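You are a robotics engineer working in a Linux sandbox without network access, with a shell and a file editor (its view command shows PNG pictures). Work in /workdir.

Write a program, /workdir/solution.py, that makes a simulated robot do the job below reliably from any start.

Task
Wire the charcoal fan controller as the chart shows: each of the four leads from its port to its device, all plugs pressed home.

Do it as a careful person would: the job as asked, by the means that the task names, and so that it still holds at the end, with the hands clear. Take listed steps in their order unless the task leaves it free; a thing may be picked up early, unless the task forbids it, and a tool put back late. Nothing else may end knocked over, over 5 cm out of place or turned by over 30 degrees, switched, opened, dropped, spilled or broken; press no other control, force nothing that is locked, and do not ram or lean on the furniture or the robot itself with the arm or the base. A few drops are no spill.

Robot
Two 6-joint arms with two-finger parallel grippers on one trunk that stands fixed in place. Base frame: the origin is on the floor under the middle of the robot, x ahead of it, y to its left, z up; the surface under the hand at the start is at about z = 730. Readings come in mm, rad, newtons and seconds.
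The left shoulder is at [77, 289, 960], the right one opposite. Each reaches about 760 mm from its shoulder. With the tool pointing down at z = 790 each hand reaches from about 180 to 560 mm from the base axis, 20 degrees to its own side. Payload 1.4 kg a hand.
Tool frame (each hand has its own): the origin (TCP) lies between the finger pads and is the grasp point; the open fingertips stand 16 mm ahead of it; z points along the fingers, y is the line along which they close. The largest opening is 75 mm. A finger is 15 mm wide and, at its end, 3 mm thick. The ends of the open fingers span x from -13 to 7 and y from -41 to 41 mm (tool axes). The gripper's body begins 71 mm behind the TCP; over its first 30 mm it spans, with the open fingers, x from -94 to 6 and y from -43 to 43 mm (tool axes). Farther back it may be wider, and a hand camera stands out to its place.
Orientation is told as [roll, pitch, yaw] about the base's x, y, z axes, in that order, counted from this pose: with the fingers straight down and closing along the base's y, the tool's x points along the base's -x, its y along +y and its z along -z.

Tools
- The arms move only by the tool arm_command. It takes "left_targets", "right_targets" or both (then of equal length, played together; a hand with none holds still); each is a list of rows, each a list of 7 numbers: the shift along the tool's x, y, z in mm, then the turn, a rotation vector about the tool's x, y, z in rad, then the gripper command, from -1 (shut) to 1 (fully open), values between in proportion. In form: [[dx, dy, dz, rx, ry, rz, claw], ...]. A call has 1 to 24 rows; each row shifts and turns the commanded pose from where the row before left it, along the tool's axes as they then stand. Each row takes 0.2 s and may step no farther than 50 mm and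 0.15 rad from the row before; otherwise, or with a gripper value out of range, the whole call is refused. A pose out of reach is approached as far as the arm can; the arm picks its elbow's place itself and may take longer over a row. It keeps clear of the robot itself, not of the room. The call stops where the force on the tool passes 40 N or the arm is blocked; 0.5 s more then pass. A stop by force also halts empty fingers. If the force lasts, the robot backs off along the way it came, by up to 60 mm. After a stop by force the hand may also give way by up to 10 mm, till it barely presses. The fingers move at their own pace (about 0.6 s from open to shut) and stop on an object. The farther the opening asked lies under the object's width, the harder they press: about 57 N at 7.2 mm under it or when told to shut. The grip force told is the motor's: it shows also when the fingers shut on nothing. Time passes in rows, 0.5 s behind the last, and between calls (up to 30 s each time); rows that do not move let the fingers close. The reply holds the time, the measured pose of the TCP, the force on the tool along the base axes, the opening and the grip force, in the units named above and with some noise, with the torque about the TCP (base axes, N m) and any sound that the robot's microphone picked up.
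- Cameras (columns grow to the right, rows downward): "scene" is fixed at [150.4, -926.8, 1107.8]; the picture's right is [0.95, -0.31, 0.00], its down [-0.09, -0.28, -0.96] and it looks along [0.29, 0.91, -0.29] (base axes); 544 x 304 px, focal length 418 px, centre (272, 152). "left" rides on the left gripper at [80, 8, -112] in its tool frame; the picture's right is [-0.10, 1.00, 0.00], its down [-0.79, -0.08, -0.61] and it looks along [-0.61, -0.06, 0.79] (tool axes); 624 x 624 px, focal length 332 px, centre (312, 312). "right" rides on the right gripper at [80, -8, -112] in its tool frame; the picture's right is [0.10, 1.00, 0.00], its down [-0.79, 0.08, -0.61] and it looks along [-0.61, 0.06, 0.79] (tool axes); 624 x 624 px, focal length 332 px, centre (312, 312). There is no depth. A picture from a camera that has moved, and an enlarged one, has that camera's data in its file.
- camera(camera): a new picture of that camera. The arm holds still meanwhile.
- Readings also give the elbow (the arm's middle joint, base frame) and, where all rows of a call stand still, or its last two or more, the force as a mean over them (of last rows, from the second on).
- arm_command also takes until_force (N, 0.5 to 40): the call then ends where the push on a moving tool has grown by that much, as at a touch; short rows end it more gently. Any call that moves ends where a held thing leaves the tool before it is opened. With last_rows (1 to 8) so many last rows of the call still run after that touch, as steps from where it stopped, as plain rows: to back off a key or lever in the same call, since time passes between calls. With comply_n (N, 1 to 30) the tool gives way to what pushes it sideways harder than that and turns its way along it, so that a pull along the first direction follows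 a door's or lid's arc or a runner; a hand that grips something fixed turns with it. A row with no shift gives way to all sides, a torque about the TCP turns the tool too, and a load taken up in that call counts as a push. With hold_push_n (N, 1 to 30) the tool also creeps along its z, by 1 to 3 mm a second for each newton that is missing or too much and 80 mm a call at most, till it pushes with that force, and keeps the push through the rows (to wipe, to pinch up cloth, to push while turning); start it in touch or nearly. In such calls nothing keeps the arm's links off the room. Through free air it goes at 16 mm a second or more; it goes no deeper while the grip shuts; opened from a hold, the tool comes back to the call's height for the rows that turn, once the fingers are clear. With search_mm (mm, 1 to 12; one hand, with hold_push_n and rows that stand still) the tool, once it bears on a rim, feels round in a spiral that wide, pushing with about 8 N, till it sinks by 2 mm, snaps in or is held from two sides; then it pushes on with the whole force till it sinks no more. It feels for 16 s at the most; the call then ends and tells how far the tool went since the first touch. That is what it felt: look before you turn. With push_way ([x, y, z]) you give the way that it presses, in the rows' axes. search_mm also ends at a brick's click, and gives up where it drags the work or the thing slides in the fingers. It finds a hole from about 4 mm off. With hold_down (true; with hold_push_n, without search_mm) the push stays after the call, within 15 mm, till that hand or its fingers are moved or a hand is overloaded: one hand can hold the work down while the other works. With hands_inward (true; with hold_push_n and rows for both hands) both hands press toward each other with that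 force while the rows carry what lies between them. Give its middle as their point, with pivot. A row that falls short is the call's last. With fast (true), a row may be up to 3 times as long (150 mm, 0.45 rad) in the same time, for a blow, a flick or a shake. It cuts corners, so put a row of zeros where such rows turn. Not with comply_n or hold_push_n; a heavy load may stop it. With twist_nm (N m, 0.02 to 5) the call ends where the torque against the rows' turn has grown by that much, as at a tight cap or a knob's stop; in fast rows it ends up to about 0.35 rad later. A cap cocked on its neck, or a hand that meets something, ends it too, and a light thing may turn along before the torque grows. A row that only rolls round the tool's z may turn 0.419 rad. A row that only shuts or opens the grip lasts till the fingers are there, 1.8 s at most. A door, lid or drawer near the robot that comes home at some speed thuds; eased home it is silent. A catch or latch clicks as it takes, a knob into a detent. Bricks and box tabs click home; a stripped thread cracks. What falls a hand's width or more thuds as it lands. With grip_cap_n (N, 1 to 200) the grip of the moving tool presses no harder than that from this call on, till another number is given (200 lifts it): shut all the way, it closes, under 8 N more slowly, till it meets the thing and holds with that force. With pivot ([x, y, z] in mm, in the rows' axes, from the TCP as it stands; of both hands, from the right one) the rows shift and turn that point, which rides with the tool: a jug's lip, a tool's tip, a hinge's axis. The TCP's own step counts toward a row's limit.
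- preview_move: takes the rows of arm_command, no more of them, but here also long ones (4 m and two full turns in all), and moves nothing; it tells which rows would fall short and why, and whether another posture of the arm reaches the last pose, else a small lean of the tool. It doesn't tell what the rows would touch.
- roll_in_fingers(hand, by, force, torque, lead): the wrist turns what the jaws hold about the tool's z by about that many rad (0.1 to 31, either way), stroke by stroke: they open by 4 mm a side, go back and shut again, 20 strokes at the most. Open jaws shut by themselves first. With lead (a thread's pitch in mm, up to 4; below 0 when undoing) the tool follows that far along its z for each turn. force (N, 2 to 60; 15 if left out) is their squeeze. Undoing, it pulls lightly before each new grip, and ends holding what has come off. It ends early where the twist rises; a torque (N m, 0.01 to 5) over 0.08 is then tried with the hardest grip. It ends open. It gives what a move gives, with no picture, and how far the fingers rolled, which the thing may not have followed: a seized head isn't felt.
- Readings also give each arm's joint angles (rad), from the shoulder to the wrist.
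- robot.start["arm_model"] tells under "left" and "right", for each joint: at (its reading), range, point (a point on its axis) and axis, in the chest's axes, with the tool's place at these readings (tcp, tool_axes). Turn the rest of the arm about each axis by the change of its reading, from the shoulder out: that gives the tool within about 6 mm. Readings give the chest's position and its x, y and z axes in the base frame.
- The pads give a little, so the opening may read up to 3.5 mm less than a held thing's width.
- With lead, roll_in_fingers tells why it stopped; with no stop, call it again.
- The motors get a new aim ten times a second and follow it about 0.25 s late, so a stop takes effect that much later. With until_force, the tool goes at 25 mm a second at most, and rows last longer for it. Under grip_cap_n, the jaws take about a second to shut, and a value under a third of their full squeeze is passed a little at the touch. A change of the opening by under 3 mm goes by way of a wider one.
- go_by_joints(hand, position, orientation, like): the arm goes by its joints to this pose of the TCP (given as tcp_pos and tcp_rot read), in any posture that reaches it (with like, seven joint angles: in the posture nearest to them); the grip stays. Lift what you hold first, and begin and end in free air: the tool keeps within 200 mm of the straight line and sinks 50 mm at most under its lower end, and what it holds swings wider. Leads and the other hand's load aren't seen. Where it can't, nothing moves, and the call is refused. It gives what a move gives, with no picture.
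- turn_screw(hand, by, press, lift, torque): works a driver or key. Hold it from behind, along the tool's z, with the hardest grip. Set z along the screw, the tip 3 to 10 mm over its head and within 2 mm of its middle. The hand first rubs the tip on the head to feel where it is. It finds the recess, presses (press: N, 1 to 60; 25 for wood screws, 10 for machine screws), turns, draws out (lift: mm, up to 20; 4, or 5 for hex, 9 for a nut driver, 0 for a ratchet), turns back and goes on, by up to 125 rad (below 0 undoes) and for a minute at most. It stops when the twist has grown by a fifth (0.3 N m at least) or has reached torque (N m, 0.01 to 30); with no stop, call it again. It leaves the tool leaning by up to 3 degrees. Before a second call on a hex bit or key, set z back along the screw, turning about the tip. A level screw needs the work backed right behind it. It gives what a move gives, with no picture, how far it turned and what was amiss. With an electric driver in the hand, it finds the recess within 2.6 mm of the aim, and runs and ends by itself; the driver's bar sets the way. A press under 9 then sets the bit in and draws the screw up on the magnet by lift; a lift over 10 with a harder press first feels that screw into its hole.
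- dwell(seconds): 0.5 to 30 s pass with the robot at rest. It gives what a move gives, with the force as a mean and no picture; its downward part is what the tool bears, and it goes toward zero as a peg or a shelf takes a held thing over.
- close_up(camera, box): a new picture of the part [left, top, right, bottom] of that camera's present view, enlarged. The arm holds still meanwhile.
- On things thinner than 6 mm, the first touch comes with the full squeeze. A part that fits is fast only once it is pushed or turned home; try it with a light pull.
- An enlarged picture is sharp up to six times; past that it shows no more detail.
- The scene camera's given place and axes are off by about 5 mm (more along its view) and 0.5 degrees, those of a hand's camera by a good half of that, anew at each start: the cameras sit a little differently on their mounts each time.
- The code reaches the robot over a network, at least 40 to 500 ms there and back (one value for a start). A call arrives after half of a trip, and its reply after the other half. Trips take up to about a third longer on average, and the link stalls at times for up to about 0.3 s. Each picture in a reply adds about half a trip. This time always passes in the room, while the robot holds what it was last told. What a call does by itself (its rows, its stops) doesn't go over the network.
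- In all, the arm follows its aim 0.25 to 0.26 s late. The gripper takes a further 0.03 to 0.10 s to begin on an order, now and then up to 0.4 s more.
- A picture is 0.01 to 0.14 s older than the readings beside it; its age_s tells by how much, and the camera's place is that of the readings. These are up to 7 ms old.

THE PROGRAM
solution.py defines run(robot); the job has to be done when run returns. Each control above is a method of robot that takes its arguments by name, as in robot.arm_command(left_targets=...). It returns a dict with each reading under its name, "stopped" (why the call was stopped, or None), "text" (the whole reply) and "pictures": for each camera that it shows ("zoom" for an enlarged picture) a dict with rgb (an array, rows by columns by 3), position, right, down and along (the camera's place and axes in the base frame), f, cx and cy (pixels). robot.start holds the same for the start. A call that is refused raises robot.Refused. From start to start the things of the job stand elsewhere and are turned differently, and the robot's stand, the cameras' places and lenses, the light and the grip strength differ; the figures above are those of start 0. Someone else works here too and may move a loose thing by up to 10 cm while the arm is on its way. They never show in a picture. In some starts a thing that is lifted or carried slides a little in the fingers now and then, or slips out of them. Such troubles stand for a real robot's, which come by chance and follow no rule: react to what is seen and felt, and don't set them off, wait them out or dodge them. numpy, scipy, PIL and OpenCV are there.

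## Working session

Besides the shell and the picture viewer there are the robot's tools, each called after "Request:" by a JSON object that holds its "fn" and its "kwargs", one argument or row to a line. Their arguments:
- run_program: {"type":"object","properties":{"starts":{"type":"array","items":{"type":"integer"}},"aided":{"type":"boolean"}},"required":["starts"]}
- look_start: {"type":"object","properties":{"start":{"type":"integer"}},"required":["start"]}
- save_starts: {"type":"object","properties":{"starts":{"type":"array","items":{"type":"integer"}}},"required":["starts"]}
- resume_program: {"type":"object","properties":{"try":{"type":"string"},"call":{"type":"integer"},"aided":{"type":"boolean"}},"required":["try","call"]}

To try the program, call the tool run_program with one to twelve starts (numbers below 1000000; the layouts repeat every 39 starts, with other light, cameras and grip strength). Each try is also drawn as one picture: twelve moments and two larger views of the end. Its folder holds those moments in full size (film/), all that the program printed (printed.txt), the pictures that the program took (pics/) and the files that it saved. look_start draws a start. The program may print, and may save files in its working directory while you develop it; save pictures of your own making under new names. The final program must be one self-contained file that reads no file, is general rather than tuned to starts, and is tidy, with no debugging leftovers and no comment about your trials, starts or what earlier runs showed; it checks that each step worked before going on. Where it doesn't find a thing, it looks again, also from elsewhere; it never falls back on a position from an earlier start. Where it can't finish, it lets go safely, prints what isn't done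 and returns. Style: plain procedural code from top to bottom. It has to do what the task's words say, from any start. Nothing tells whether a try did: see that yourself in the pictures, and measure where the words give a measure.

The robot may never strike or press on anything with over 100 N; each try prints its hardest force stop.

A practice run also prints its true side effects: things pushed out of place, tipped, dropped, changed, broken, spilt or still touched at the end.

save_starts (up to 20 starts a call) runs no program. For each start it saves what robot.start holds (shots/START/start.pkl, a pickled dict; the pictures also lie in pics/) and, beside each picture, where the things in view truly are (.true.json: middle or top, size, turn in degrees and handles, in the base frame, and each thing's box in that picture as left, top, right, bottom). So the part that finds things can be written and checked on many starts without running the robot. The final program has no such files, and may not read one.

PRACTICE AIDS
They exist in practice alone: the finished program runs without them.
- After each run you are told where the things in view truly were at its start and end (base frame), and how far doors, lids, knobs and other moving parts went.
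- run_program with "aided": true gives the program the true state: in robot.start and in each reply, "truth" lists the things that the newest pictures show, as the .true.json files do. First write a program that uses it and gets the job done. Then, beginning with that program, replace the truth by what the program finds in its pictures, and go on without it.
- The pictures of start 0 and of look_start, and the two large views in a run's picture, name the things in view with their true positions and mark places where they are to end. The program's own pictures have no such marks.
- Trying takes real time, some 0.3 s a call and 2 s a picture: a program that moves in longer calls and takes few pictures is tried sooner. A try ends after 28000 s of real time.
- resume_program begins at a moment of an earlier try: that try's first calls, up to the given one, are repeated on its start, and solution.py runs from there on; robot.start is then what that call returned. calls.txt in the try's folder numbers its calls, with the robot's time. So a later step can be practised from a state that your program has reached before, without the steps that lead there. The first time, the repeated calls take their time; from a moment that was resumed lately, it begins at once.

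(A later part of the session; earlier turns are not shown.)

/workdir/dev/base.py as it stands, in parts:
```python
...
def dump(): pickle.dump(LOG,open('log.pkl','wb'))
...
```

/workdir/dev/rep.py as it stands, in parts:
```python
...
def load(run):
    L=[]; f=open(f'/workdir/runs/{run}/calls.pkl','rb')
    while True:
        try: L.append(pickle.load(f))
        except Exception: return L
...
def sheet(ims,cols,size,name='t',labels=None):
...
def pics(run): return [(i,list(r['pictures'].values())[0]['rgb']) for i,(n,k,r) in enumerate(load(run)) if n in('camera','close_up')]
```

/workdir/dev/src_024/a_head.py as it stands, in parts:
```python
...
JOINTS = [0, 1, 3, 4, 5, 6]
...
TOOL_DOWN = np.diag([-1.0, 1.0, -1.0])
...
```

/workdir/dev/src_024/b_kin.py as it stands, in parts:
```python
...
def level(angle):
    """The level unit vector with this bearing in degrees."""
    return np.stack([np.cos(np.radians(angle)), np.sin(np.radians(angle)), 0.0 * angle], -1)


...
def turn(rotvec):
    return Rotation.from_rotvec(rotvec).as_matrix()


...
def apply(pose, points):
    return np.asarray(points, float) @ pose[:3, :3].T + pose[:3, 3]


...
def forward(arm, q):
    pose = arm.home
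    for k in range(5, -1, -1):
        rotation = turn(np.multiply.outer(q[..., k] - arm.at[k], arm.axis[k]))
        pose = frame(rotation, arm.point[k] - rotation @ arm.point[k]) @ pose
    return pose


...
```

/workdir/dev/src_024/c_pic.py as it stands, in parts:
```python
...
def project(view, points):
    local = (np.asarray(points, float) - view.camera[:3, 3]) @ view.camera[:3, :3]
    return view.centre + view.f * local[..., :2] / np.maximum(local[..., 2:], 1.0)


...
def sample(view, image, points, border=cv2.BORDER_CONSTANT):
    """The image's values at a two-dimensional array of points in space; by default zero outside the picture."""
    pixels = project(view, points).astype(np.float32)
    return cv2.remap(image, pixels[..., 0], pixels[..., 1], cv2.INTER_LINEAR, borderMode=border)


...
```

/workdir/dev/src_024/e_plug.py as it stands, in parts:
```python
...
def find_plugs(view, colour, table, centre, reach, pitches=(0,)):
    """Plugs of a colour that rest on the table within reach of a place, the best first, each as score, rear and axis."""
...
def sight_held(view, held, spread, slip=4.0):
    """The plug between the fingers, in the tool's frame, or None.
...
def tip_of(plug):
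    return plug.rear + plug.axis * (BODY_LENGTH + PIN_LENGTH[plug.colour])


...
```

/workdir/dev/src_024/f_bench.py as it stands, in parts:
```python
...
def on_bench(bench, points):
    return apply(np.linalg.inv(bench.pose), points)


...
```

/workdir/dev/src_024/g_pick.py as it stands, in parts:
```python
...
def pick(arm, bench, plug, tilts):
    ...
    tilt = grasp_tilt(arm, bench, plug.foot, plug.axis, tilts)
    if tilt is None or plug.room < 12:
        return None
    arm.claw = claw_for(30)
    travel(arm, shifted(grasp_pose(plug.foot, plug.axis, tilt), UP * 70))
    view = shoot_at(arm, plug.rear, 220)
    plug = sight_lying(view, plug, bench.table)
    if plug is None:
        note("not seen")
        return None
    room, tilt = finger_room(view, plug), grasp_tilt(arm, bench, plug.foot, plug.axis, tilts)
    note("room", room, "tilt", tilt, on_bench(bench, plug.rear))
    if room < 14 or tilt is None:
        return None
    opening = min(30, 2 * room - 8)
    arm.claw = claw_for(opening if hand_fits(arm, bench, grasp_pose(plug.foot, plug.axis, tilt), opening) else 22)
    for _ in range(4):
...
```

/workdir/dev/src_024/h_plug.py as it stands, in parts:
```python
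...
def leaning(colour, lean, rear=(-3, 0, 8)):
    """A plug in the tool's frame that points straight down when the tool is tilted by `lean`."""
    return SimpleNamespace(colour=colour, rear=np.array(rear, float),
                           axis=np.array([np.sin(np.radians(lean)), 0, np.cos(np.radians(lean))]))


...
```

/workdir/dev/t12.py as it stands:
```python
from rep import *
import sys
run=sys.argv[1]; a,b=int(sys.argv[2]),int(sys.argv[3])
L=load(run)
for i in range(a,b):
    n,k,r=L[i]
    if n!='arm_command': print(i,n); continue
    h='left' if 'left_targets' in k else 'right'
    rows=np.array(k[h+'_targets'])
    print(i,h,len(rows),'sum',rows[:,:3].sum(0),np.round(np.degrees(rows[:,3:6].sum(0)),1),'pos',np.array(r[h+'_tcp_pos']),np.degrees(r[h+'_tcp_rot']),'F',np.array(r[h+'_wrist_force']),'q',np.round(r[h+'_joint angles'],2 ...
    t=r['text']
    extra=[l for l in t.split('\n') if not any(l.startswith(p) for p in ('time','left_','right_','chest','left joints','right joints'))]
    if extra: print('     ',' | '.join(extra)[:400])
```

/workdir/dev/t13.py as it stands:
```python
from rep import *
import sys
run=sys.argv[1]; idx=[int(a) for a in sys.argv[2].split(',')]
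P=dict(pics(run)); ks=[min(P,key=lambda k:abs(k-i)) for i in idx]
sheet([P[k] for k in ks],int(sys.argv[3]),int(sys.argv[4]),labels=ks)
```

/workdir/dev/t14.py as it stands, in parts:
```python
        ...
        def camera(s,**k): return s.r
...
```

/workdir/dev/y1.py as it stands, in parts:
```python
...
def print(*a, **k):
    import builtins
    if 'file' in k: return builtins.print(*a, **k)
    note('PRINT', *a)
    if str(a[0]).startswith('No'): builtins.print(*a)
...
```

View /workdir/view/t.png

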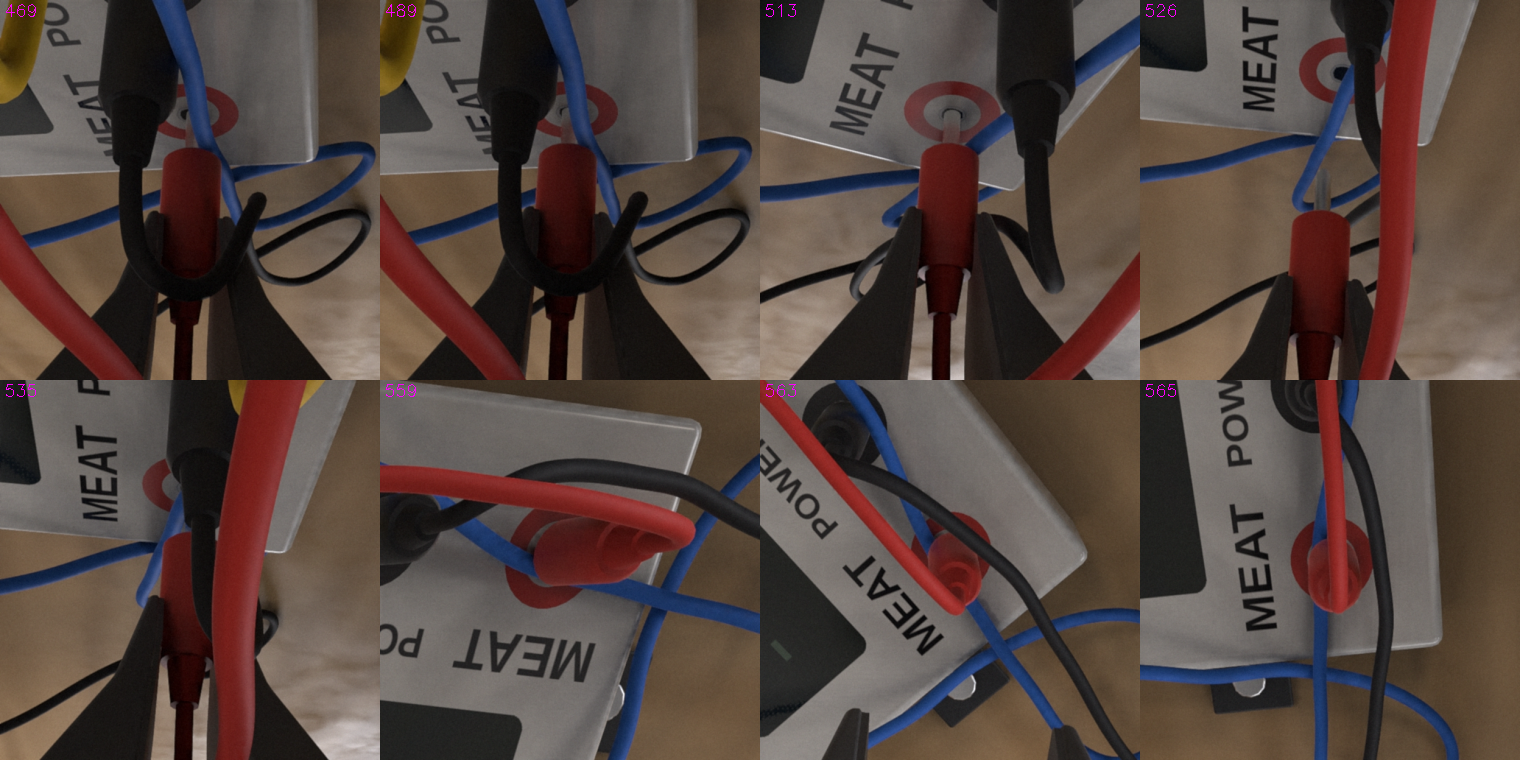

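```bash
cd /workdir/dev && cat /tmp/t14.log | tail -3; cat > t27.py <<'EOF'
from rep import *
import sys,re
# every snap: true height of the plug afterwards against the force that was needed
HOME={('red','device'):771,('yellow','device'):771,('blue','device'):779,('black','device'):783,('red','port'):777.4,('yellow','port'):777.4,('blue','port'):779.4,('black','port'):779.4}
PY=dict(red=60,black=20,yellow=-20,blue=-60); DY=dict(red=-70,black=170,yellow=-160,blue=55)
for run in sys.argv[1:]:
    notes=open(f'/workdir/runs/{run}/notes.txt').read().split('\n')
    b=[float(x) for x in re.findall(r'-?\d+\.?\d*',notes[0].split('bench')[1])[:2]]
    T=[]
    with open(f'/workdir/runs/{run}/calls.pkl','rb') as f:
        while True:
            try: n,k,r=pickle.load(f)
            except EOFError: break
            T.append([t for t in (r.get('truth') or []) if 'plug' in t['name']])
    key=None; out=[]
    for l in notes:
        if ' == ' in l: key=tuple(re.findall(r"'(\w+)'",l)[:2])
        if ' home ' in l and 'snap' in l:
            i=int(l.split()[0]); p=np.array(b)+([0,PY[key[0]]] if key[1]=='port' else [145,DY[key[0]]])
            zs=[(j,t['centre'][2]-HOME[key]) for j in range(i+3,len(T)) for t in T[j] if t['name']==key[0]+' plug' and np.linalg.norm(np.array(t['centre'][:2])-p)<14]
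            s='%s%s:%sN'%(key[0][:3],key[1][0],l.split()[3])
            if zs:
                if abs(zs[0][1])>1.2 or abs(zs[-1][1])>1.2 or l.split()[3]!='19': out.append(s+' @%d %+.1f..%+.1f'%(i,zs[0][1],zs[-1][1]))
            else: out.append(s+' ?')
    print(run,' | '.join(out))
EOF
python t27.py $(cd ../runs; ls -d 024_* 023_*)
```

```text
023_start0 yeld:22N @205 +0.0..+0.0 | redp:26N @391 +0.6..+0.6 | yelp:22N @487 +0.6..+0.6
023_start1 redp:22N @421 +2.6..+2.6 | yelp:26N @580 -0.4..-0.4
023_start13 blad:19N @94 +0.0..+3.0 | yelp:22N @752 -0.4..-0.4
023_start17 blad:19N @91 +0.0..+2.0
023_start18 
023_start23 yelp:22N @408 -0.4..-0.4 | blup:26N @518 +0.6..+0.6
023_start25 
023_start35 redd:16N @142 +0.0..+0.0
023_start36 
023_start38 
023_start6 blad:22N @94 +1.0..+1.0 | yelp:26N @553 -0.4..-0.4
023_start8 yeld:16N @71 +0.0..+0.0 | blup:26N @534 +2.6..+2.6
024_start13 blad:22N @110 +0.0..+0.0 | redp:19N @704 -0.4..+3.6
024_start17 yelp:19N @341 -0.4..+2.6 | redd:26N @410 +1.0..+1.0
024_start18 redp:22N @566 -0.4..-0.4
024_start2 yeld:22N @271 +0.0..+0.0 | yelp:26N @341 -0.4..-0.4 | redp:26N @539 +3.6..+3.6
024_start23 redp:19N @390 -0.4..+1.6
024_start25 
024_start3 redp:22N @240 -0.4..+2.6 | yelp:26N @336 +0.6..+0.6
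024_start36 
024_start38 redd:19N @258 +0.0..+27.0 | redp:19N @334 -0.4..+2.6 | blap:22N @532 -0.4..+0.6
024_start4 blad:19N @320 +0.0..+2.0 | redp:22N @746 +2.6..+2.6
024_start5 redd:19N @196 +0.0..+2.0 | redp:22N @261 -0.4..+4.6
024_start8 yelp:19N @171 -0.4..+2.6
```

```bash
cd /workdir/dev && cat /tmp/t14.log | tail -12; cat rep.py; ls ../runs/024_start2 ../runs/024_start2/film
```

```text
import pickle,numpy as np,cv2,sys,os
from sol import *
np.set_printoptions(precision=1,suppress=True,linewidth=200)
def load(run):
    L=[]; f=open(f'/workdir/runs/{run}/calls.pkl','rb')
    while True:
        try: L.append(pickle.load(f))
        except Exception: return L
class Replay:
    def __init__(s,run): s.L=load(run); s.start=s.L[0][2]; s.i=0; s.Refused=RuntimeError; s.truth=s.start.get('truth',[])
    def __getattr__(s,name):
        def f(**kw):
            s.i+=1; n,k,r=s.L[s.i]; assert n==name,(n,name,s.i)
            if r.get('truth'): s.truth=r['truth']
            return r
        return f
def sheet(ims,cols,size,name='t',labels=None):
    out=[]
    for k,im in enumerate(ims):
        im=np.clip(im,0,255).astype(np.uint8)
        if im.ndim==2: im=np.dstack([im]*3)
        s=size/max(im.shape[:2]); im=cv2.resize(im[:,:,::-1],None,fx=s,fy=s,interpolation=cv2.INTER_AREA if s<1 else cv2.INTER_CUBIC)
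        cv2.putText(im,str(labels[k] if labels else k),(4,16),0,.55,(255,0,255),1); out.append(im)
    H=max(i.shape[0] for i in out);W=max(i.shape[1] for i in out)
    out=[cv2.copyMakeBorder(i,0,H-i.shape[0],0,W-i.shape[1],0) for i in out]
    while len(out)%cols: out.append(out[0]*0)
    cv2.imwrite(f'/workdir/view/{name}.png',np.vstack([np.hstack(out[i:i+cols]) for i in range(0,len(out),cols)]))
def pics(run): return [(i,list(r['pictures'].values())[0]['rgb']) for i,(n,k,r) in enumerate(load(run)) if n in('camera','close_up')]
../runs/024_start2:
calls.pkl
calls.txt
film
film.png
notes.txt
pics
printed.txt
solution.py
views.pkl

../runs/024_start2/film:
00_0s.png
01_39s.png
02_65s.png
03_105s.png
04_135s.png
05_189s.png
06_238s.png
07_332s.png
08_416s.png
09_573s.png
10_672s.png
11_782s.png
```

View /workdir/runs/024_start2/film.png

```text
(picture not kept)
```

```bash
cd /workdir/dev && sleep 200; cat /tmp/t14.log | tail -12; cat > t28.py <<'EOF'
from rep import *
import sys,re
ims=[];labs=[]
for run in sys.argv[1:]:
    if not os.path.exists(f'/workdir/runs/{run}/views.pkl'): continue
    arms,bench,cal,views=pickle.load(open(f'/workdir/runs/{run}/views.pkl','rb'))
    notes=open(f'/workdir/runs/{run}/notes.txt').read().split('\n')
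    inner=sorted({int(l.split()[0]) for l in notes if ' inner ' in l})
    v=[v for v in views if v.kind=='camera' and v.i>=inner[1]-1][0]
    x,y=np.meshgrid(np.arange(220,-130,-1.),np.arange(260,-260,-1.),indexing='ij')
    P=apply(bench.pose,np.stack([x,y,0*x+36],-1))
    ims.append(sample(v,v.rgb,P)); labs.append('%s %s'%(run[-7:],v.arm.name))
sheet(ims,3,520,labels=labs)
EOF
python t28.py $(cd ../runs; ls -d 024_*)
```

```text
024_start25 [337.2  75.3 729.8] 292
024_start2 [284.7 -76.8 730.5] 121
024_start13 [386.  -37.6 726.8] 251
024_start17 [387.  -30.1 729.6] 298
024_start36 [383.8  18.8 732.1] 279
024_start38 [285.4  72.2 730.2] 196
024_start18 [435.3  19.7 729.7] 210
024_start23 [335.9  71.4 730.9] 250
024_start8 [384.1  74.5 729.7] 218
024_start3 [336.4  13.4 729.2] 229
024_start4 [334.7 -29.1 729.5] 356
024_start5 [335.5  20.4 730.9] 307
```

View /workdir/view/t.png

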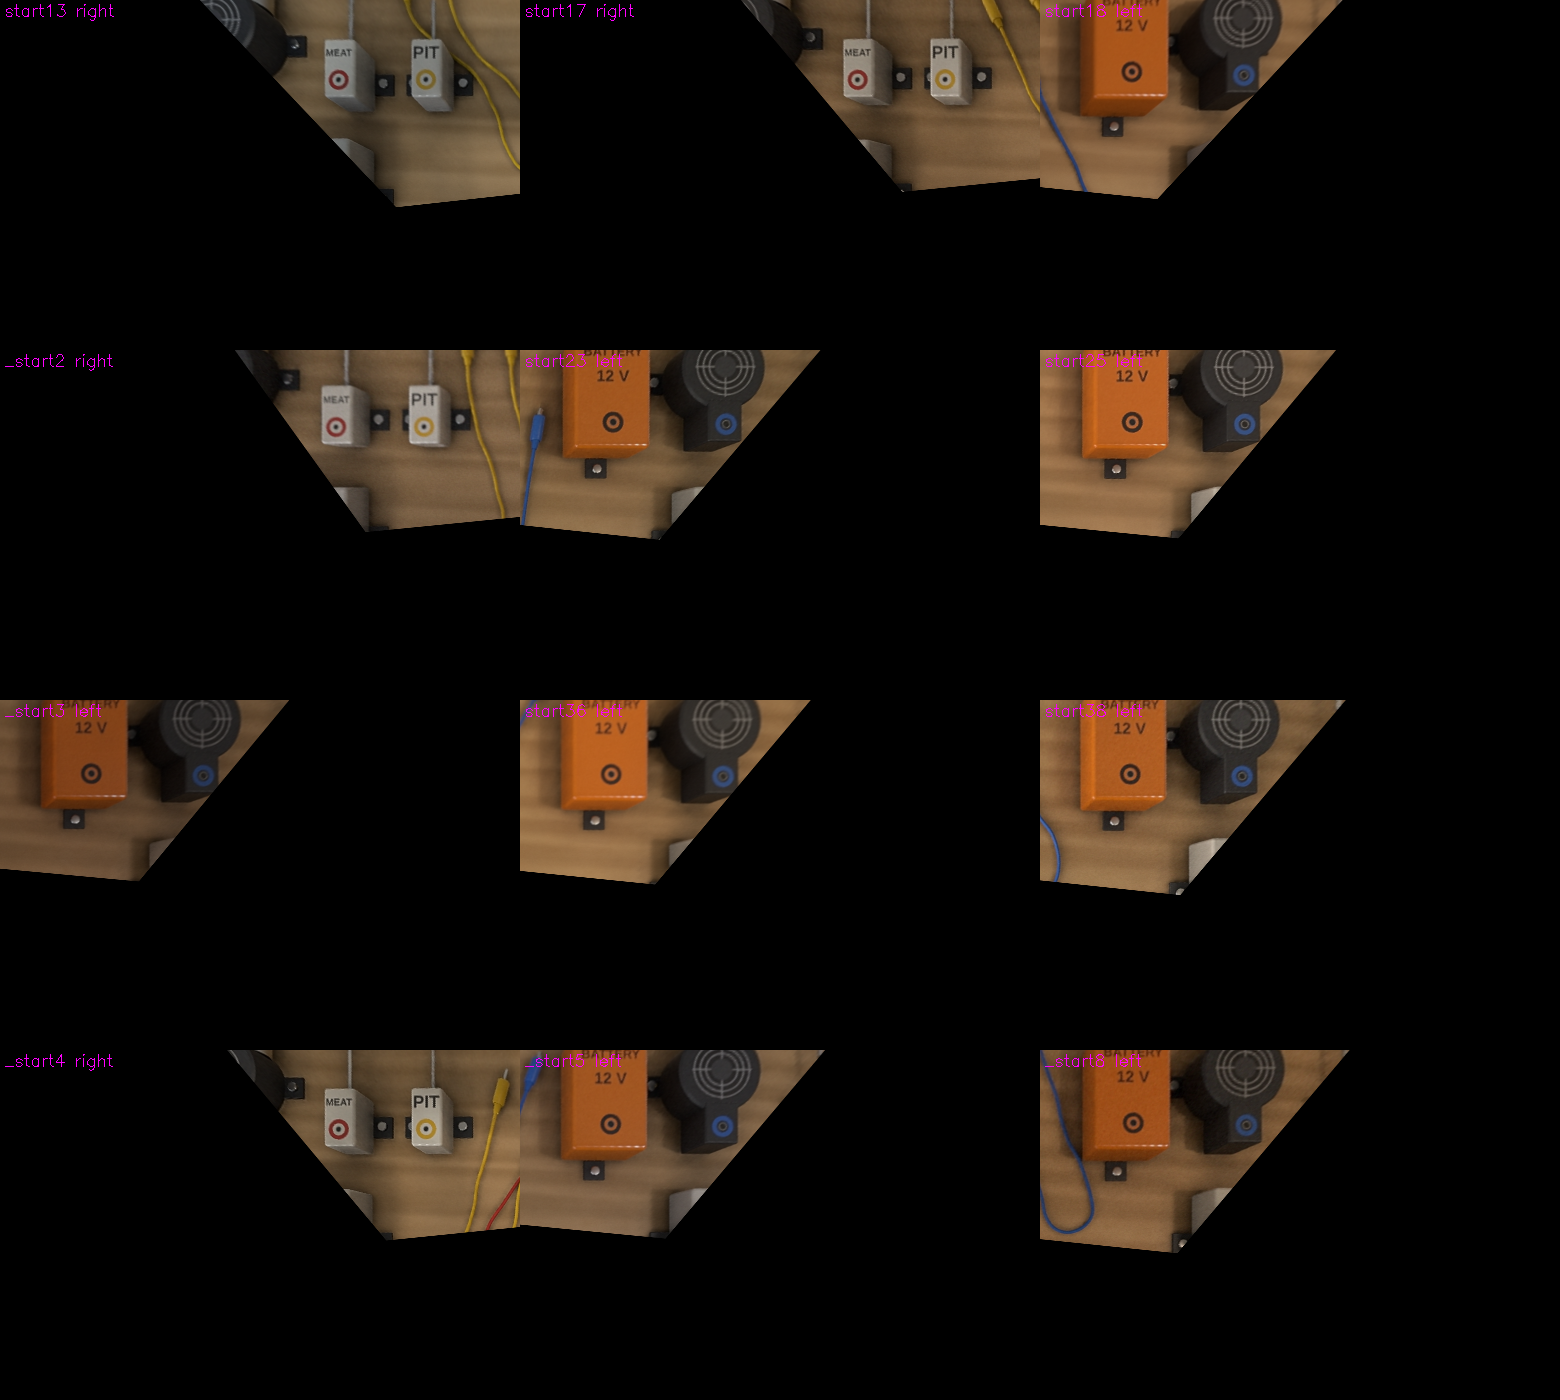

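```bash
cd /workdir/dev && cat > t29.py <<'EOF'
from rep import *
import sys,re
ims=[];labs=[]
for run in sys.argv[1:]:
    notes=open(f'/workdir/runs/{run}/notes.txt').read().split('\n')
    key=None; first={}
    for l in notes:
        if 'come out' in l: break
        if ' == ' in l: key=tuple(re.findall(r"'(\w+)'",l)[:2])
        if ' hover ' in l and key in (('red','port'),('blue','port')): first.setdefault(key,int(l.split()[0]))
    if len(first)<2: continue
    i=max(first.values()); P=dict(pics(run)); k=max(j for j in P if j<i)
    ims.append(P[k]); labs.append('%s %s %d'%(run[1:3]+run[9:],max(first,key=first.get)[0],k))
sheet(ims,6,260,labels=labs)
EOF
python t29.py $(cd ../runs; ls -d 024_* 023_*)
```

```text
(no output)
```

View /workdir/view/t.png

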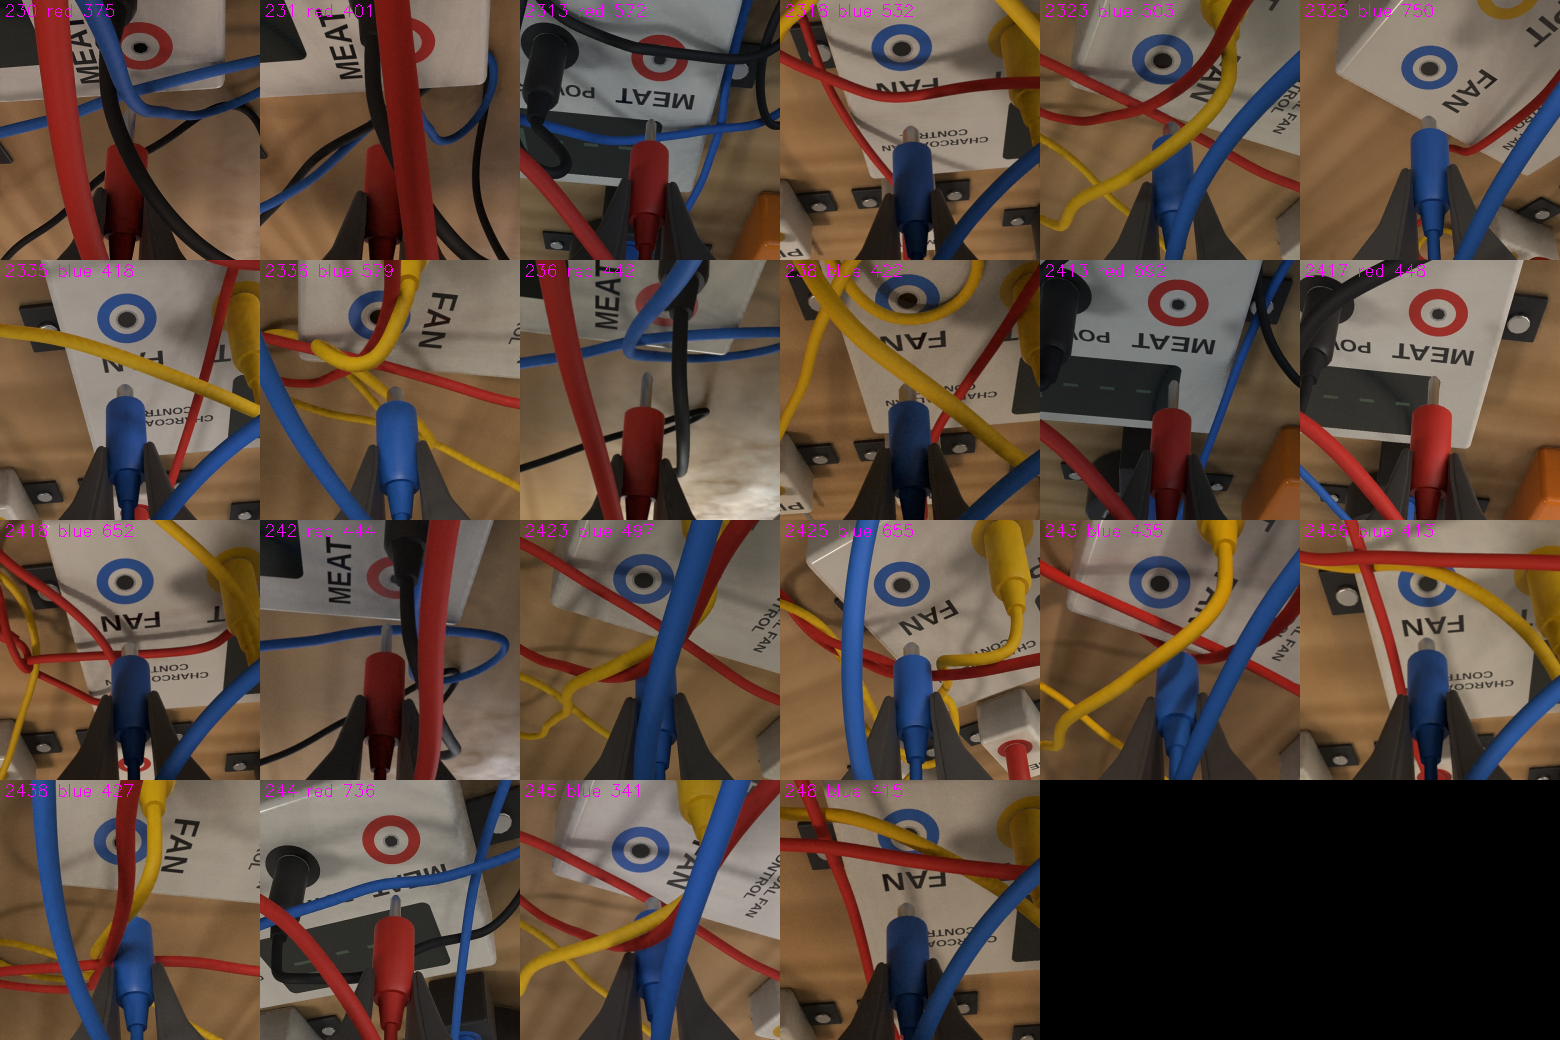

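```bash
cd /workdir/dev && cat > t30.py <<'EOF'
from rep import *
import sys,re
HOME={('red','device'):771,('yellow','device'):771,('blue','device'):779,('black','device'):783,('red','port'):777.4,('yellow','port'):777.4,('blue','port'):779.4,('black','port'):779.4}
PY=dict(red=60,black=20,yellow=-20,blue=-60); DY=dict(red=-70,black=170,yellow=-160,blue=55)
for run in sys.argv[1:]:
    notes=open(f'/workdir/runs/{run}/notes.txt').read().split('\n')
    b=[float(x) for x in re.findall(r'-?\d+\.?\d*',notes[0].split('bench')[1])[:2]]
    ev=[]; last={}; i=-1
    with open(f'/workdir/runs/{run}/calls.pkl','rb') as f:
        while True:
            try: n,k,r=pickle.load(f)
            except EOFError: break
            i+=1
            if 'pop' in str(r.get('heard')): ev.append('POP@%d%s'%(i,'' if n=='arm_command' else n))
            for t in (r.get('truth') or []):
                for key in HOME:
                    p=np.array(b)+([0,PY[key[0]]] if key[1]=='port' else [145,DY[key[0]]])
                    if t['name']==key[0]+' plug' and np.linalg.norm(np.array(t['centre'][:2])-p)<9:
                        g=t['centre'][2]-HOME[key]
                        if key not in last and g<1.2: last[key]=g
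                        elif key in last and abs(g-last[key])>1.3: ev.append('%s%s@%d:%+.0f/%.0f°'%(key[0][:3],key[1][0],i,g,t['tilt'])); last[key]=g
    print(run,' '.join(ev)[:330])
EOF
python t30.py $(cd ../runs; ls -d 024_*) 023_start13 023_start17
```

```text
024_start13 blad@158:+2/4° POP@198 blad@760:+40/1° blad@763:+15/1° blad@770:+5/2° blad@771:+0/2° POP@817 POP@822
024_start17 POP@594 blap@639:+41/4° blap@641:+19/3° blap@643:+13/1° blap@644:+15/1° blap@647:+10/1° blap@650:+5/1° blap@651:-0/1° yelp@775:+3/9° blap@854:+3/2° POP@879 blap@932:+42/1° blap@934:+17/0° blap@935:+14/0° blap@937:+16/1° blap@938:+14/0° blap@940:+17/0° blap@941:+10/0° blap@944:+5/0° blap@945:-0/0°
024_start18 
024_start2 
024_start23 redp@834:+2/1°
024_start25 
024_start3 redp@599:+3/1°
024_start36 
024_start38 redp@617:+2/14° POP@629 redd@643:+2/1° redd@725:+48/3° redd@726:+1/1° redd@726:+48/3° redd@727:+0/1° redd@727:+36/2° redd@728:+0/1° redd@728:+36/2° redd@729:+0/1° redd@729:+36/2° redd@730:+0/2°
024_start4 blad@876:+2/4°
024_start5 redp@565:+2/4° redp@667:+4/13° POP@695 redd@696:+2/7°
024_start8 yelp@783:+3/6° POP@786
023_start13 blad@367:+3/3° POP@383
023_start17 blad@418:+2/5°
```

```bash
cd /workdir/dev && awk '$1>=236 && $1<=247 || $1>=298 && $1<=308' ../runs/024_start18/notes.txt | grep "held\|pin" | cut -c1-90; cat > t31.py <<'EOF'
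from rep import *
import sys
# top-down plans of wide views: run ids side
run=sys.argv[1]; arms,bench,cal,views=pickle.load(open(f'/workdir/runs/{run}/views.pkl','rb'))
ims=[];labs=[]
for i in map(int,sys.argv[2].split(',')):
    v=max([v for v in views if v.kind=='camera' and v.i<=i],key=lambda v:v.i); s=v.arm.side
    x,y=np.meshgrid(np.arange(400,-40,-1.),np.arange(480,80,-1.) if s>0 else np.arange(-80,-480,-1.),indexing='ij')
    ims.append(sample(v,v.rgb,apply(bench.pose,np.stack([x,y,0*x+3],-1)))*1.3); labs.append(v.i)
sheet(ims,int(sys.argv[3]),400,labels=labs)
EOF
python t31.py 024_start13 34,62,118,142,159,184,201,219 4
```

```text
244 held (array([-3.8,  0.7,  9.8]), 36, 0.86)
246     pin (array([-0.7,  0.3,  9.5]), 23, 0.85)
305 held (array([-2. ,  0.7,  9.1]), 34, 0.82)
307     pin (array([1.9, 0.2, 8.2]), 20, 0.84)
```

View /workdir/view/t.png

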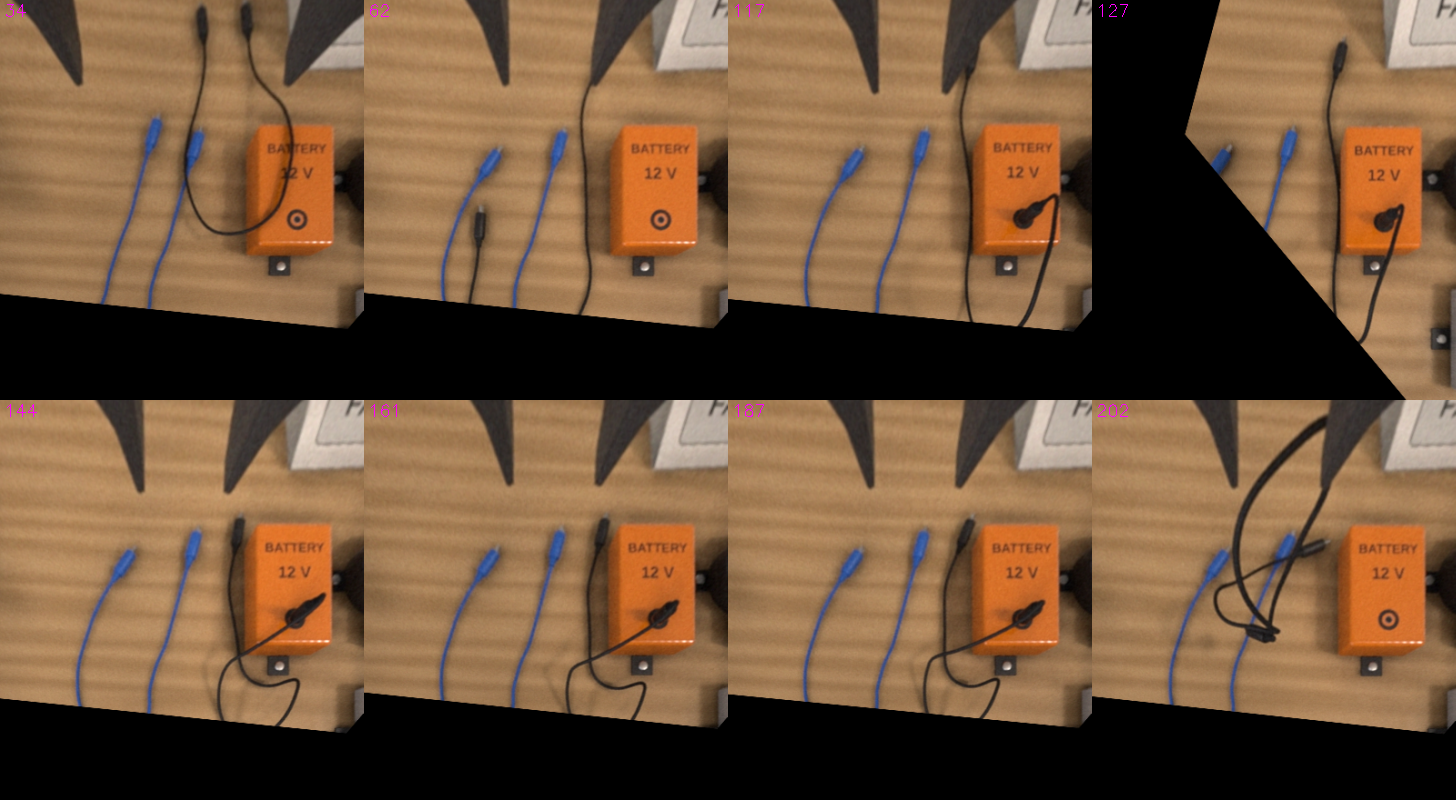

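```bash
cd /workdir/dev && python t12.py 024_start18 205 209 | cut -c1-260; python t13.py 024_start18 204,207,209,305,307 5 300; cat > t32.py <<'EOF'
from rep import *
import re,glob
for run in sorted(glob.glob('/workdir/runs/024_*')):
    notes=open(run+'/notes.txt').read().split('\n')
    ks=[int(l.split()[0]) for l in notes if 'not seen' in l]
    if not ks: continue
    arms,bench,cal,views=pickle.load(open(run+'/views.pkl','rb'))
    for k in ks[:2]:
        col=[re.findall(r"'(\w+)'",l)[0] for l in notes if ' == ' in l and int(l.split()[0])<k][-1]
        sv=[l for l in notes if ' survey ' in l and int(l.split()[0])<k][-1]
        v=[v for v in views if v.i==k][0]
        print(run[-7:],k,re.sub('array|[][()]','',sv)[:80],'| true',[(on_bench(bench,t['centre']).round(),t['yaw']+90) for t in v.truth if t['name']==col+' plug'])
EOF
python t32.py
```

```text
205 right 1 sum [0. 0. 0.] [0. 0. 0.] pos [398.2 -39.1 792.2] [ -1.4 -33.7   0.2] F [-1.1  1.  -0.5] q [0.75, 0.56, 0.0, 1.94, 0.2, 1.98, 0.66]
206 right 2 sum [ 26.7  -4.  -20.2] [ 0.3  3.  -1.6] pos [383.2 -34.9 803.5] [ -0.8 -34.6   0.4] F [ 2.1  1.8 -1.1] q [0.79, 0.51, 0.0, 1.98, 0.2, 1.99, 0.69]
207 close_up
208 right 13 sum [-176.3   -8.3   88.9] [ 0.3  1.9 -0.1] pos [574.6 -43.8 842.6] [ -0.8 -34.3  -0.8] F [0.  0.9 0.1] q [0.52, 0.98, 0.0, 0.99, 0.65, 1.87, 0.45]
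start25 562 560 survey blue 5 1.0, 245., 283., 15, 60, 1.0, 141., 297., -4, 42 | true [(array([153., 287.,   6.]), -4.0), (array([257., 276.,   6.]), 15.0)]
start25 564 560 survey blue 5 1.0, 245., 283., 15, 60, 1.0, 141., 297., -4, 42 | true [(array([153., 287.,   6.]), -4.0), (array([257., 276.,   6.]), 15.0)]
_start3 72 70 survey red 4 1.0,  140., -306., 0, 15, 1.0,  240., -311., -7, 60 | true [(array([ 257., -301.,    7.]), -7.0), (array([ 156., -294.,    7.]), 0.0)]
_start3 128 126 survey red 2 0.81,  235., -292., -30, 60 | true [(array([ 250., -290.,    7.]), -32.0), (array([144., -64.,  42.]), 16.0)]
```

View /workdir/view/t.png

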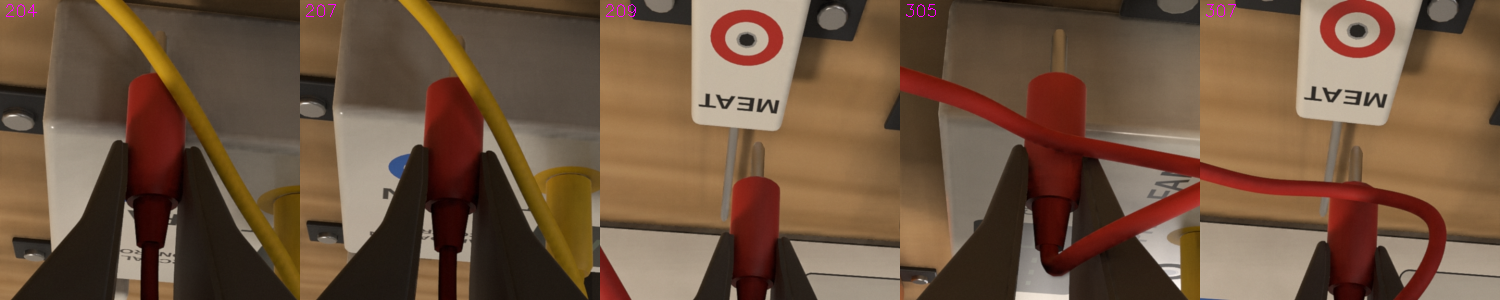

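```bash
cd /workdir/dev && cat > t33.py <<'EOF'
from rep import *
L=load('024_start18')
n,k,r=L[208]; p=L[206][2]
R=Rotation.from_euler('xyz',p['right_tcp_rot']).as_matrix()@TOOL_DOWN; pos=np.array(p['right_tcp_pos'])
out=[]
for row in k['right_targets']:
    pos=pos+R@row[:3]; R=R@turn(row[3:6]); out.append(pos.round().astype(int).tolist())
print(out)
print(np.array(L[0][2]['arm_model']['right']['range']).round(2).tolist())
for run,i,col in (('024_start25',562,'blue'),('024_start25',564,'blue'),('024_start3',72,'red'),('024_start3',128,'red')):
    arms,bench,cal,views=pickle.load(open(f'/workdir/runs/{run}/views.pkl','rb'))
    v=[v for v in views if v.i==i][0]; v.rgb=v.rgb.astype(np.float32)
    for t in v.truth:
        if t['name']==col+' plug' and t['centre'][2]<740:
            ax=level(t['yaw']+90.); rear=np.array(t['centre'])-ax*12
            g=find_plugs(v,col,bench.table,rear,45)
            print(run,i,project(v,t['centre']),v.rgb.shape,[(round(float(x.score),2),x.rear-rear) for x in g], v.camera[2,3]-bench.table, round(v.f))
EOF
python t33.py
```

```text
[[385, -34, 829], [386, -33, 854], [387, -32, 879], [413, -29, 881], [438, -25, 883], [463, -22, 885], [489, -19, 887], [511, -25, 885], [533, -31, 882], [555, -37, 880], [577, -43, 878], [577, -43, 852], [577, -43, 827]]
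[[-2.58, 3.02], [-1.54, 2.06], [0.0, 0.0], [0.03, 3.05], [-1.54, 1.54], [0.03, 3.11], [-2.06, 2.06]]
024_start25 562 [ 435.8 -332.1] (624, 624, 3) [] 187.7428604067976 940
024_start25 562 [274.4 358.6] (624, 624, 3) [(0.93, array([-39.7,   2.3,   0. ]))] 187.7428604067976 940
024_start25 564 [280.  385.5] (624, 624, 3) [(0.61, array([30.3, 13.5,  0. ]))] 181.59053653105138 940
024_start25 564 [307.7 659.3] (624, 624, 3) [(0.83, array([-58.1,  27.3,   0. ])), (0.52, array([-46.1,  23.7,   0. ]))] 181.59053653105138 940
024_start3 72 [358.2 331.2] (624, 624, 3) [(0.94, array([-37.1, -10.2,  -0.5]))] 181.0985360282524 940
024_start3 72 [ 426.  -308.9] (624, 624, 3) [] 181.0985360282524 940
024_start3 128 [356.9 380.7] (624, 624, 3) [(0.99, array([-20.2,  -3.5,  -0.5]))] 189.73889081292623 940
```

```bash
cd /workdir/dev && cat > t33.py <<'EOF'
from rep import *
np.set_printoptions(precision=2)
for run,ids in (('024_start25',(562,564)),('024_start3',(72,128))):
    L=load(run)
    arms,bench,cal,views=pickle.load(open(f'/workdir/runs/{run}/views.pkl','rb'))
    for i in ids:
        v=[v for v in views if v.i==i][0]; h=v.arm.name
        n,k,r=L[i]; p=L[i-1][2]
        print(run,i,'q',v.q,'before',np.array(p[h+'_joint angles'])[JOINTS],p[h+'_tcp_pos'],'rows',len(L[i-1][1][h+'_targets']),'dt',p['time']-L[i-2][2].get('time',0),r.get(h+'_tcp_pos'),r['pictures']['zoom'].get('age_s'),list(r))
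        print('   ',k,forward(v.arm,v.q)[:3,3])
EOF
python t33.py | cut -c1-330
```

```text
024_start25 562 q [-0.1   1.21  0.53  1.19  1.6   0.11] before [-0.1   1.22  0.53  1.19  1.6   0.11] [582.4, 354.3, 824.8] rows 7 dt 717.1 None 0.102 ['stopped', 'text', '2.84 times; it has an f, cx and cy of its own', 'truth', 'pictures']
    {'camera': 'left', 'box': [192, 64, 412, 284]} [582.68 354.16 825.  ]
024_start25 564 q [-0.15  0.65  1.6   0.7   1.52 -0.23] before [-0.14  0.65  1.59  0.7   1.52 -0.23] [470.1, 362.4, 818.9] rows 8 dt 720.0 None 0.123 ['stopped', 'text', '2.84 times; it has an f, cx and cy of its own', 'truth', 'pictures']
    {'camera': 'left', 'box': [200, 85, 420, 305]} [467.36 361.99 817.51]
024_start3 72 q [0.04 1.17 0.62 1.16 1.61 0.11] before [0.04 1.17 0.64 1.17 1.61 0.11] [570.6, -282.5, 819.8] rows 7 dt 111.4 None 0.041 ['stopped', 'text', '2.84 times; it has an f, cx and cy of its own', 'truth', 'pictures']
    {'camera': 'right', 'box': [199, 91, 419, 311]} [ 578.39 -282.52  823.95]
024_start3 128 q [0.07 1.15 0.62 1.21 1.73 0.55] before [0.07 1.16 0.61 1.21 1.73 0.55] [575.0, -267.0, 833.9] rows 8 dt 188.0 None 0.048 ['stopped', 'text', '2.84 times; it has an f, cx and cy of its own', 'truth', 'pictures']
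    {'camera': 'right', 'box': [198, 57, 418, 277]} [ 573.96 -267.12  833.13]
```

```bash
cd /workdir/dev && cat > t34.py <<'EOF'
from rep import *
import re,glob
out=[]
for run in sorted(glob.glob('/workdir/runs/024_*'))[:8]:
    notes=open(run+'/notes.txt').read().split('\n')
    arms,bench,cal,views=pickle.load(open(run+'/views.pkl','rb'))
    mv={}; i=-1
    with open(run+'/calls.pkl','rb') as f:
        while True:
            try: n,k,r=pickle.load(f)
            except EOFError: break
            i+=1
            if n=='arm_command':
                h='left' if 'left_targets' in k else 'right'; mv[i]=(len(k[h+'_targets']),r['time'],np.array(r[h+'_tcp_pos']))
    for l in notes:
        if ' room ' in l or 'not seen' in l:
            k=int(l.split()[0]); col=[re.findall(r"'(\w+)'",m)[0] for m in notes if ' == ' in m and int(m.split()[0])<k][-1]
            v=[v for v in views if v.i==k][0]; v.rgb=v.rgb.astype(np.float32)
            ts=[t for t in v.truth if t['name']==col+' plug' and t['centre'][2]<740]
            if not ts: continue
            t=min(ts,key=lambda t:np.linalg.norm(project(v,t['centre'])-312))
            rear=np.array(t['centre'])-level(t['yaw']+90.)*12
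            g=find_plugs(v,col,bench.table,rear,70)
            if g:
                e=min([np.linalg.norm((x.rear-rear)[:2]) for x in g]); out.append((e,np.linalg.norm(forward(v.arm,v.q)[:3,3]-mv[k-1][2]),v.q[2]))
out=np.array(out); out=out[np.argsort(-out[:,0])]
print(len(out),np.percentile(out[:,0],[50,75,90])); print(out[:14].T)
EOF
python t34.py
```

```text
80 [ 5.9  8.9 14.8]
[[39.3 34.8 31.2 28.4 17.7 17.3 16.1 15.7 14.6 13.4 13.  12.5 12.1 11.8]
 [ 0.4  3.1  6.4  8.8  1.4  0.3  1.   1.3  0.6  0.6  0.3  1.1  0.2  1. ]
 [ 0.5  1.6  1.6  0.6  1.1  0.9  1.2  0.6  1.4  1.2  1.2  0.9  0.8  1.2]]
```

```bash
cd /workdir/dev && cat > t35.py <<'EOF'
import re,glob,sys
for run in sorted(glob.glob('/workdir/runs/%s_*'%sys.argv[1])):
    out=[];h=None
    for l in open(run+'/notes.txt'):
        if 'come out' in l: break
        m=re.search(r'\), (-?\d+), ([\d.]+)\)',l)
        if ' == ' in l: key=''.join(x[:3-2*i] for i,x in enumerate(re.findall(r"'(\w+)'",l)[:2]))
        if ' held ' in l and m: h=int(m[1])
        if '   pin ' in l and m and h is not None and float(m[2])>.75:
            if abs(int(m[1])-h)>4: out.append('%s@%s:%d>%s'%(key,l.split()[0],h,m[1]))
            h=None
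    print(run[-7:],*out,end=' ; ')
EOF
python t35.py 024; echo; python t35.py 023; echo; python t13.py 024_start18 230,232,244,246,288,290,303,305 8 190
```

```text
start13 ; start17 yeld@273:18>25 ; start18 redd@209:32>23 redd@246:36>23 redd@307:34>20 ; _start2 yeld@255:19>26 redd@375:22>28 redp@444:32>27 ; start23 yeld@64:9>20 yelp@122:17>23 redd@326:16>22 ; start25 redd@418:28>21 redp@504:31>20 ; _start3 yelp@324:25>18 blup@438:19>9 ; start36 yeld@102:47>42 ; start38 yeld@104:27>33 redd@246:22>27 blud@370:34>22 ; _start4 yeld@530:19>24 yelp@618:17>24 redd@683:25>30 ; _start5 yelp@122:13>19 redd@184:21>15 ; _start8 ; 
_start0 ; _start1 ; start13 blap@522:35>20 ; start17 ; start18 redd@124:33>21 ; start23 yelp@332:17>23 ; start25 yeld@65:15>22 blap@801:32>25 ; start35 redd@105:38>33 ; start36 yeld@79:27>22 redd@145:22>28 redp@318:25>30 yelp@601:20>26 ; start38 redd@158:20>28 redp@359:32>37 ; _start6 yeld@202:22>31 redd@245:23>28 redp@496:23>29 yelp@538:14>19 ; _start8 blup@422:30>23 ; 
```

```bash
cd /workdir/dev && cat > t36.py <<'EOF'
from rep import *
for run,col,ids in (('024_start18','red',(207,209,244,246,305,307)),('024_start25','red',(416,418,502,504)),('024_start3','blue',(433,435,438)),('024_start38','blue',(368,370)),('024_start23','yellow',(62,64))):
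    arms,bench,cal,views=pickle.load(open(f'/workdir/runs/{run}/views.pkl','rb'))
    for v in views:
        if v.i in ids:
            t=min([t for t in v.truth if t['name']==col+' plug'],key=lambda t:np.linalg.norm(t['centre']-v.tool[:3,3]),default=None)
            if t: print(run[-2:],v.i,'tool tilt %.0f'%np.degrees(np.arccos(-v.tool[2,2])),'plug tilt',t['tilt'],t['yaw'],apply(np.linalg.inv(v.tool),t['centre']))
EOF
python t36.py
```

```text
18 207 tool tilt 34 plug tilt 1 -105.0 [ 6.7  0.  22.1]
18 209 tool tilt 34 plug tilt 1 -105.0 [ 7.6  0.9 20.7]
18 244 tool tilt 33 plug tilt 1 -164.0 [ 6.4  0.2 21.5]
18 246 tool tilt 36 plug tilt 2 -165.0 [ 8.4 -0.2 20.3]
18 305 tool tilt 34 plug tilt 0 -135.0 [ 7.6  1.1 20.3]
18 307 tool tilt 35 plug tilt 2 136.0 [ 8.8 -2.2 20. ]
25 416 tool tilt 22 plug tilt 9 -15.0 [ 8.9  2.2 17.5]
25 418 tool tilt 28 plug tilt 3 -104.0 [ 5.5 -7.  18.4]
25 502 tool tilt 21 plug tilt 7 41.0 [ 9.3  0.2 19.6]
25 504 tool tilt 31 plug tilt 2 46.0 [11.  -3.8 20.4]
t3 433 tool tilt 21 plug tilt 13 -132.0 [ 9.6  2.3 13.8]
t3 435 tool tilt 20 plug tilt 11 -137.0 [10.9  3.6 14. ]
t3 438 tool tilt 14 plug tilt 5 -137.0 [11.4  4.1 14.7]
38 368 tool tilt 22 plug tilt 14 165.0 [ 1.3  0.  16.9]
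38 370 tool tilt 35 plug tilt 0 -106.0 [ 3.8 -1.1 15.9]
23 62 tool tilt 21 plug tilt 1 15.0 [ 3.3 -0.2 23.3]
23 64 tool tilt 10 plug tilt 11 -73.0 [ 4.3 -1.4 21.2]
```

```bash
cd /workdir/dev && cat > t37.py <<'EOF'
from rep import *
import re,glob,copy
data=[]
for run in sorted(glob.glob('/workdir/runs/024_*')):
    arms,bench,cal,views=pickle.load(open(run+'/views.pkl','rb')); V={v.i:v for v in views}
    chain=None
    for l in open(run+'/notes.txt'):
        if 'come out' in l: break
        w=l.split()
        if w[1]=='==': col=re.findall(r"'(\w+)'",l)[0]
        if w[1]=='grip': chain=dict(run=run[-2:],col=col,lean=int(w[-1]),steps=[]); data.append(chain)
        if w[1] in('held','pin') and len(chain['steps'])<5:
            v=V[int(w[0])]; t=min([t for t in v.truth if t['name']==col+' plug'],key=lambda t:np.linalg.norm(t['centre']-v.tool[:3,3]),default=None)
            v=copy.copy(v); v.truth=None; v.rgb=cv2.imencode('.png',v.rgb)[1]
            chain['steps'].append((w[1],v,t['tilt'] if t and np.linalg.norm(t['centre']-v.tool[:3,3])<40 else None))
pickle.dump(data,open('held.pkl','wb')); print(len(data))
EOF
python t37.py; cat > t38.py <<'EOF'
from rep import *
import copy
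E={'held':[],'pin':[]}; bad=[]
for c in pickle.load(open('held.pkl','rb')):
    held=None
    for kind,v,tilt in c['steps']:
        v=copy.copy(v); v.rgb=cv2.imdecode(v.rgb,1).astype(np.float32)
        if kind=='held':
            s=sight_held(v,leaning(c['col'],c['lean']),24)
            if s: held=s
        elif held is not None:
            s=sight_held(v,held,15,2.0)
            if s and (s.score>0.8 or s.score>0.62 and np.linalg.norm(tip_of(s)-tip_of(held))<5): held=s
        if held is not None and tilt is not None and (kind=='pin' or s):
            e=np.degrees(np.arccos(-(v.tool[:3,:3]@held.axis)[2]))-tilt; E[kind].append(e)
            if abs(e)>6: bad.append('%s:%d%s%+.0f'%(c['run'],v.i,kind[0],e))
for k,e in E.items(): print(k,len(e),np.percentile(np.abs(e),[50,80,95,100]))
print(*bad)
EOF
time OMP_NUM_THREADS=1 python t38.py
```

```text
99
held 128 [ 0.8  3.4  7.4 20.3]
pin 302 [ 0.7  1.7  5.8 13.4]
13:287h+20 17:317h-7 17:393h-7 17:398p-7 17:405p-7 18:209p+10 18:246p+12 18:307p+13 t2:306h-8 23:62h+11 23:673p+8 25:504p+9 25:761h+7 25:763p-6 t3:188p-7 t3:191p-7 t3:324p+6 t3:331p-7 t3:433h-10 t3:435p-6 38:102h-8 38:161h-7 38:311h-7 t4:637p+7 t5:59h-7 t5:120h+7 t5:184p+6 t8:108h+8
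real	1m33.646s
user	1m29.618s
sys	0m3.342s
```

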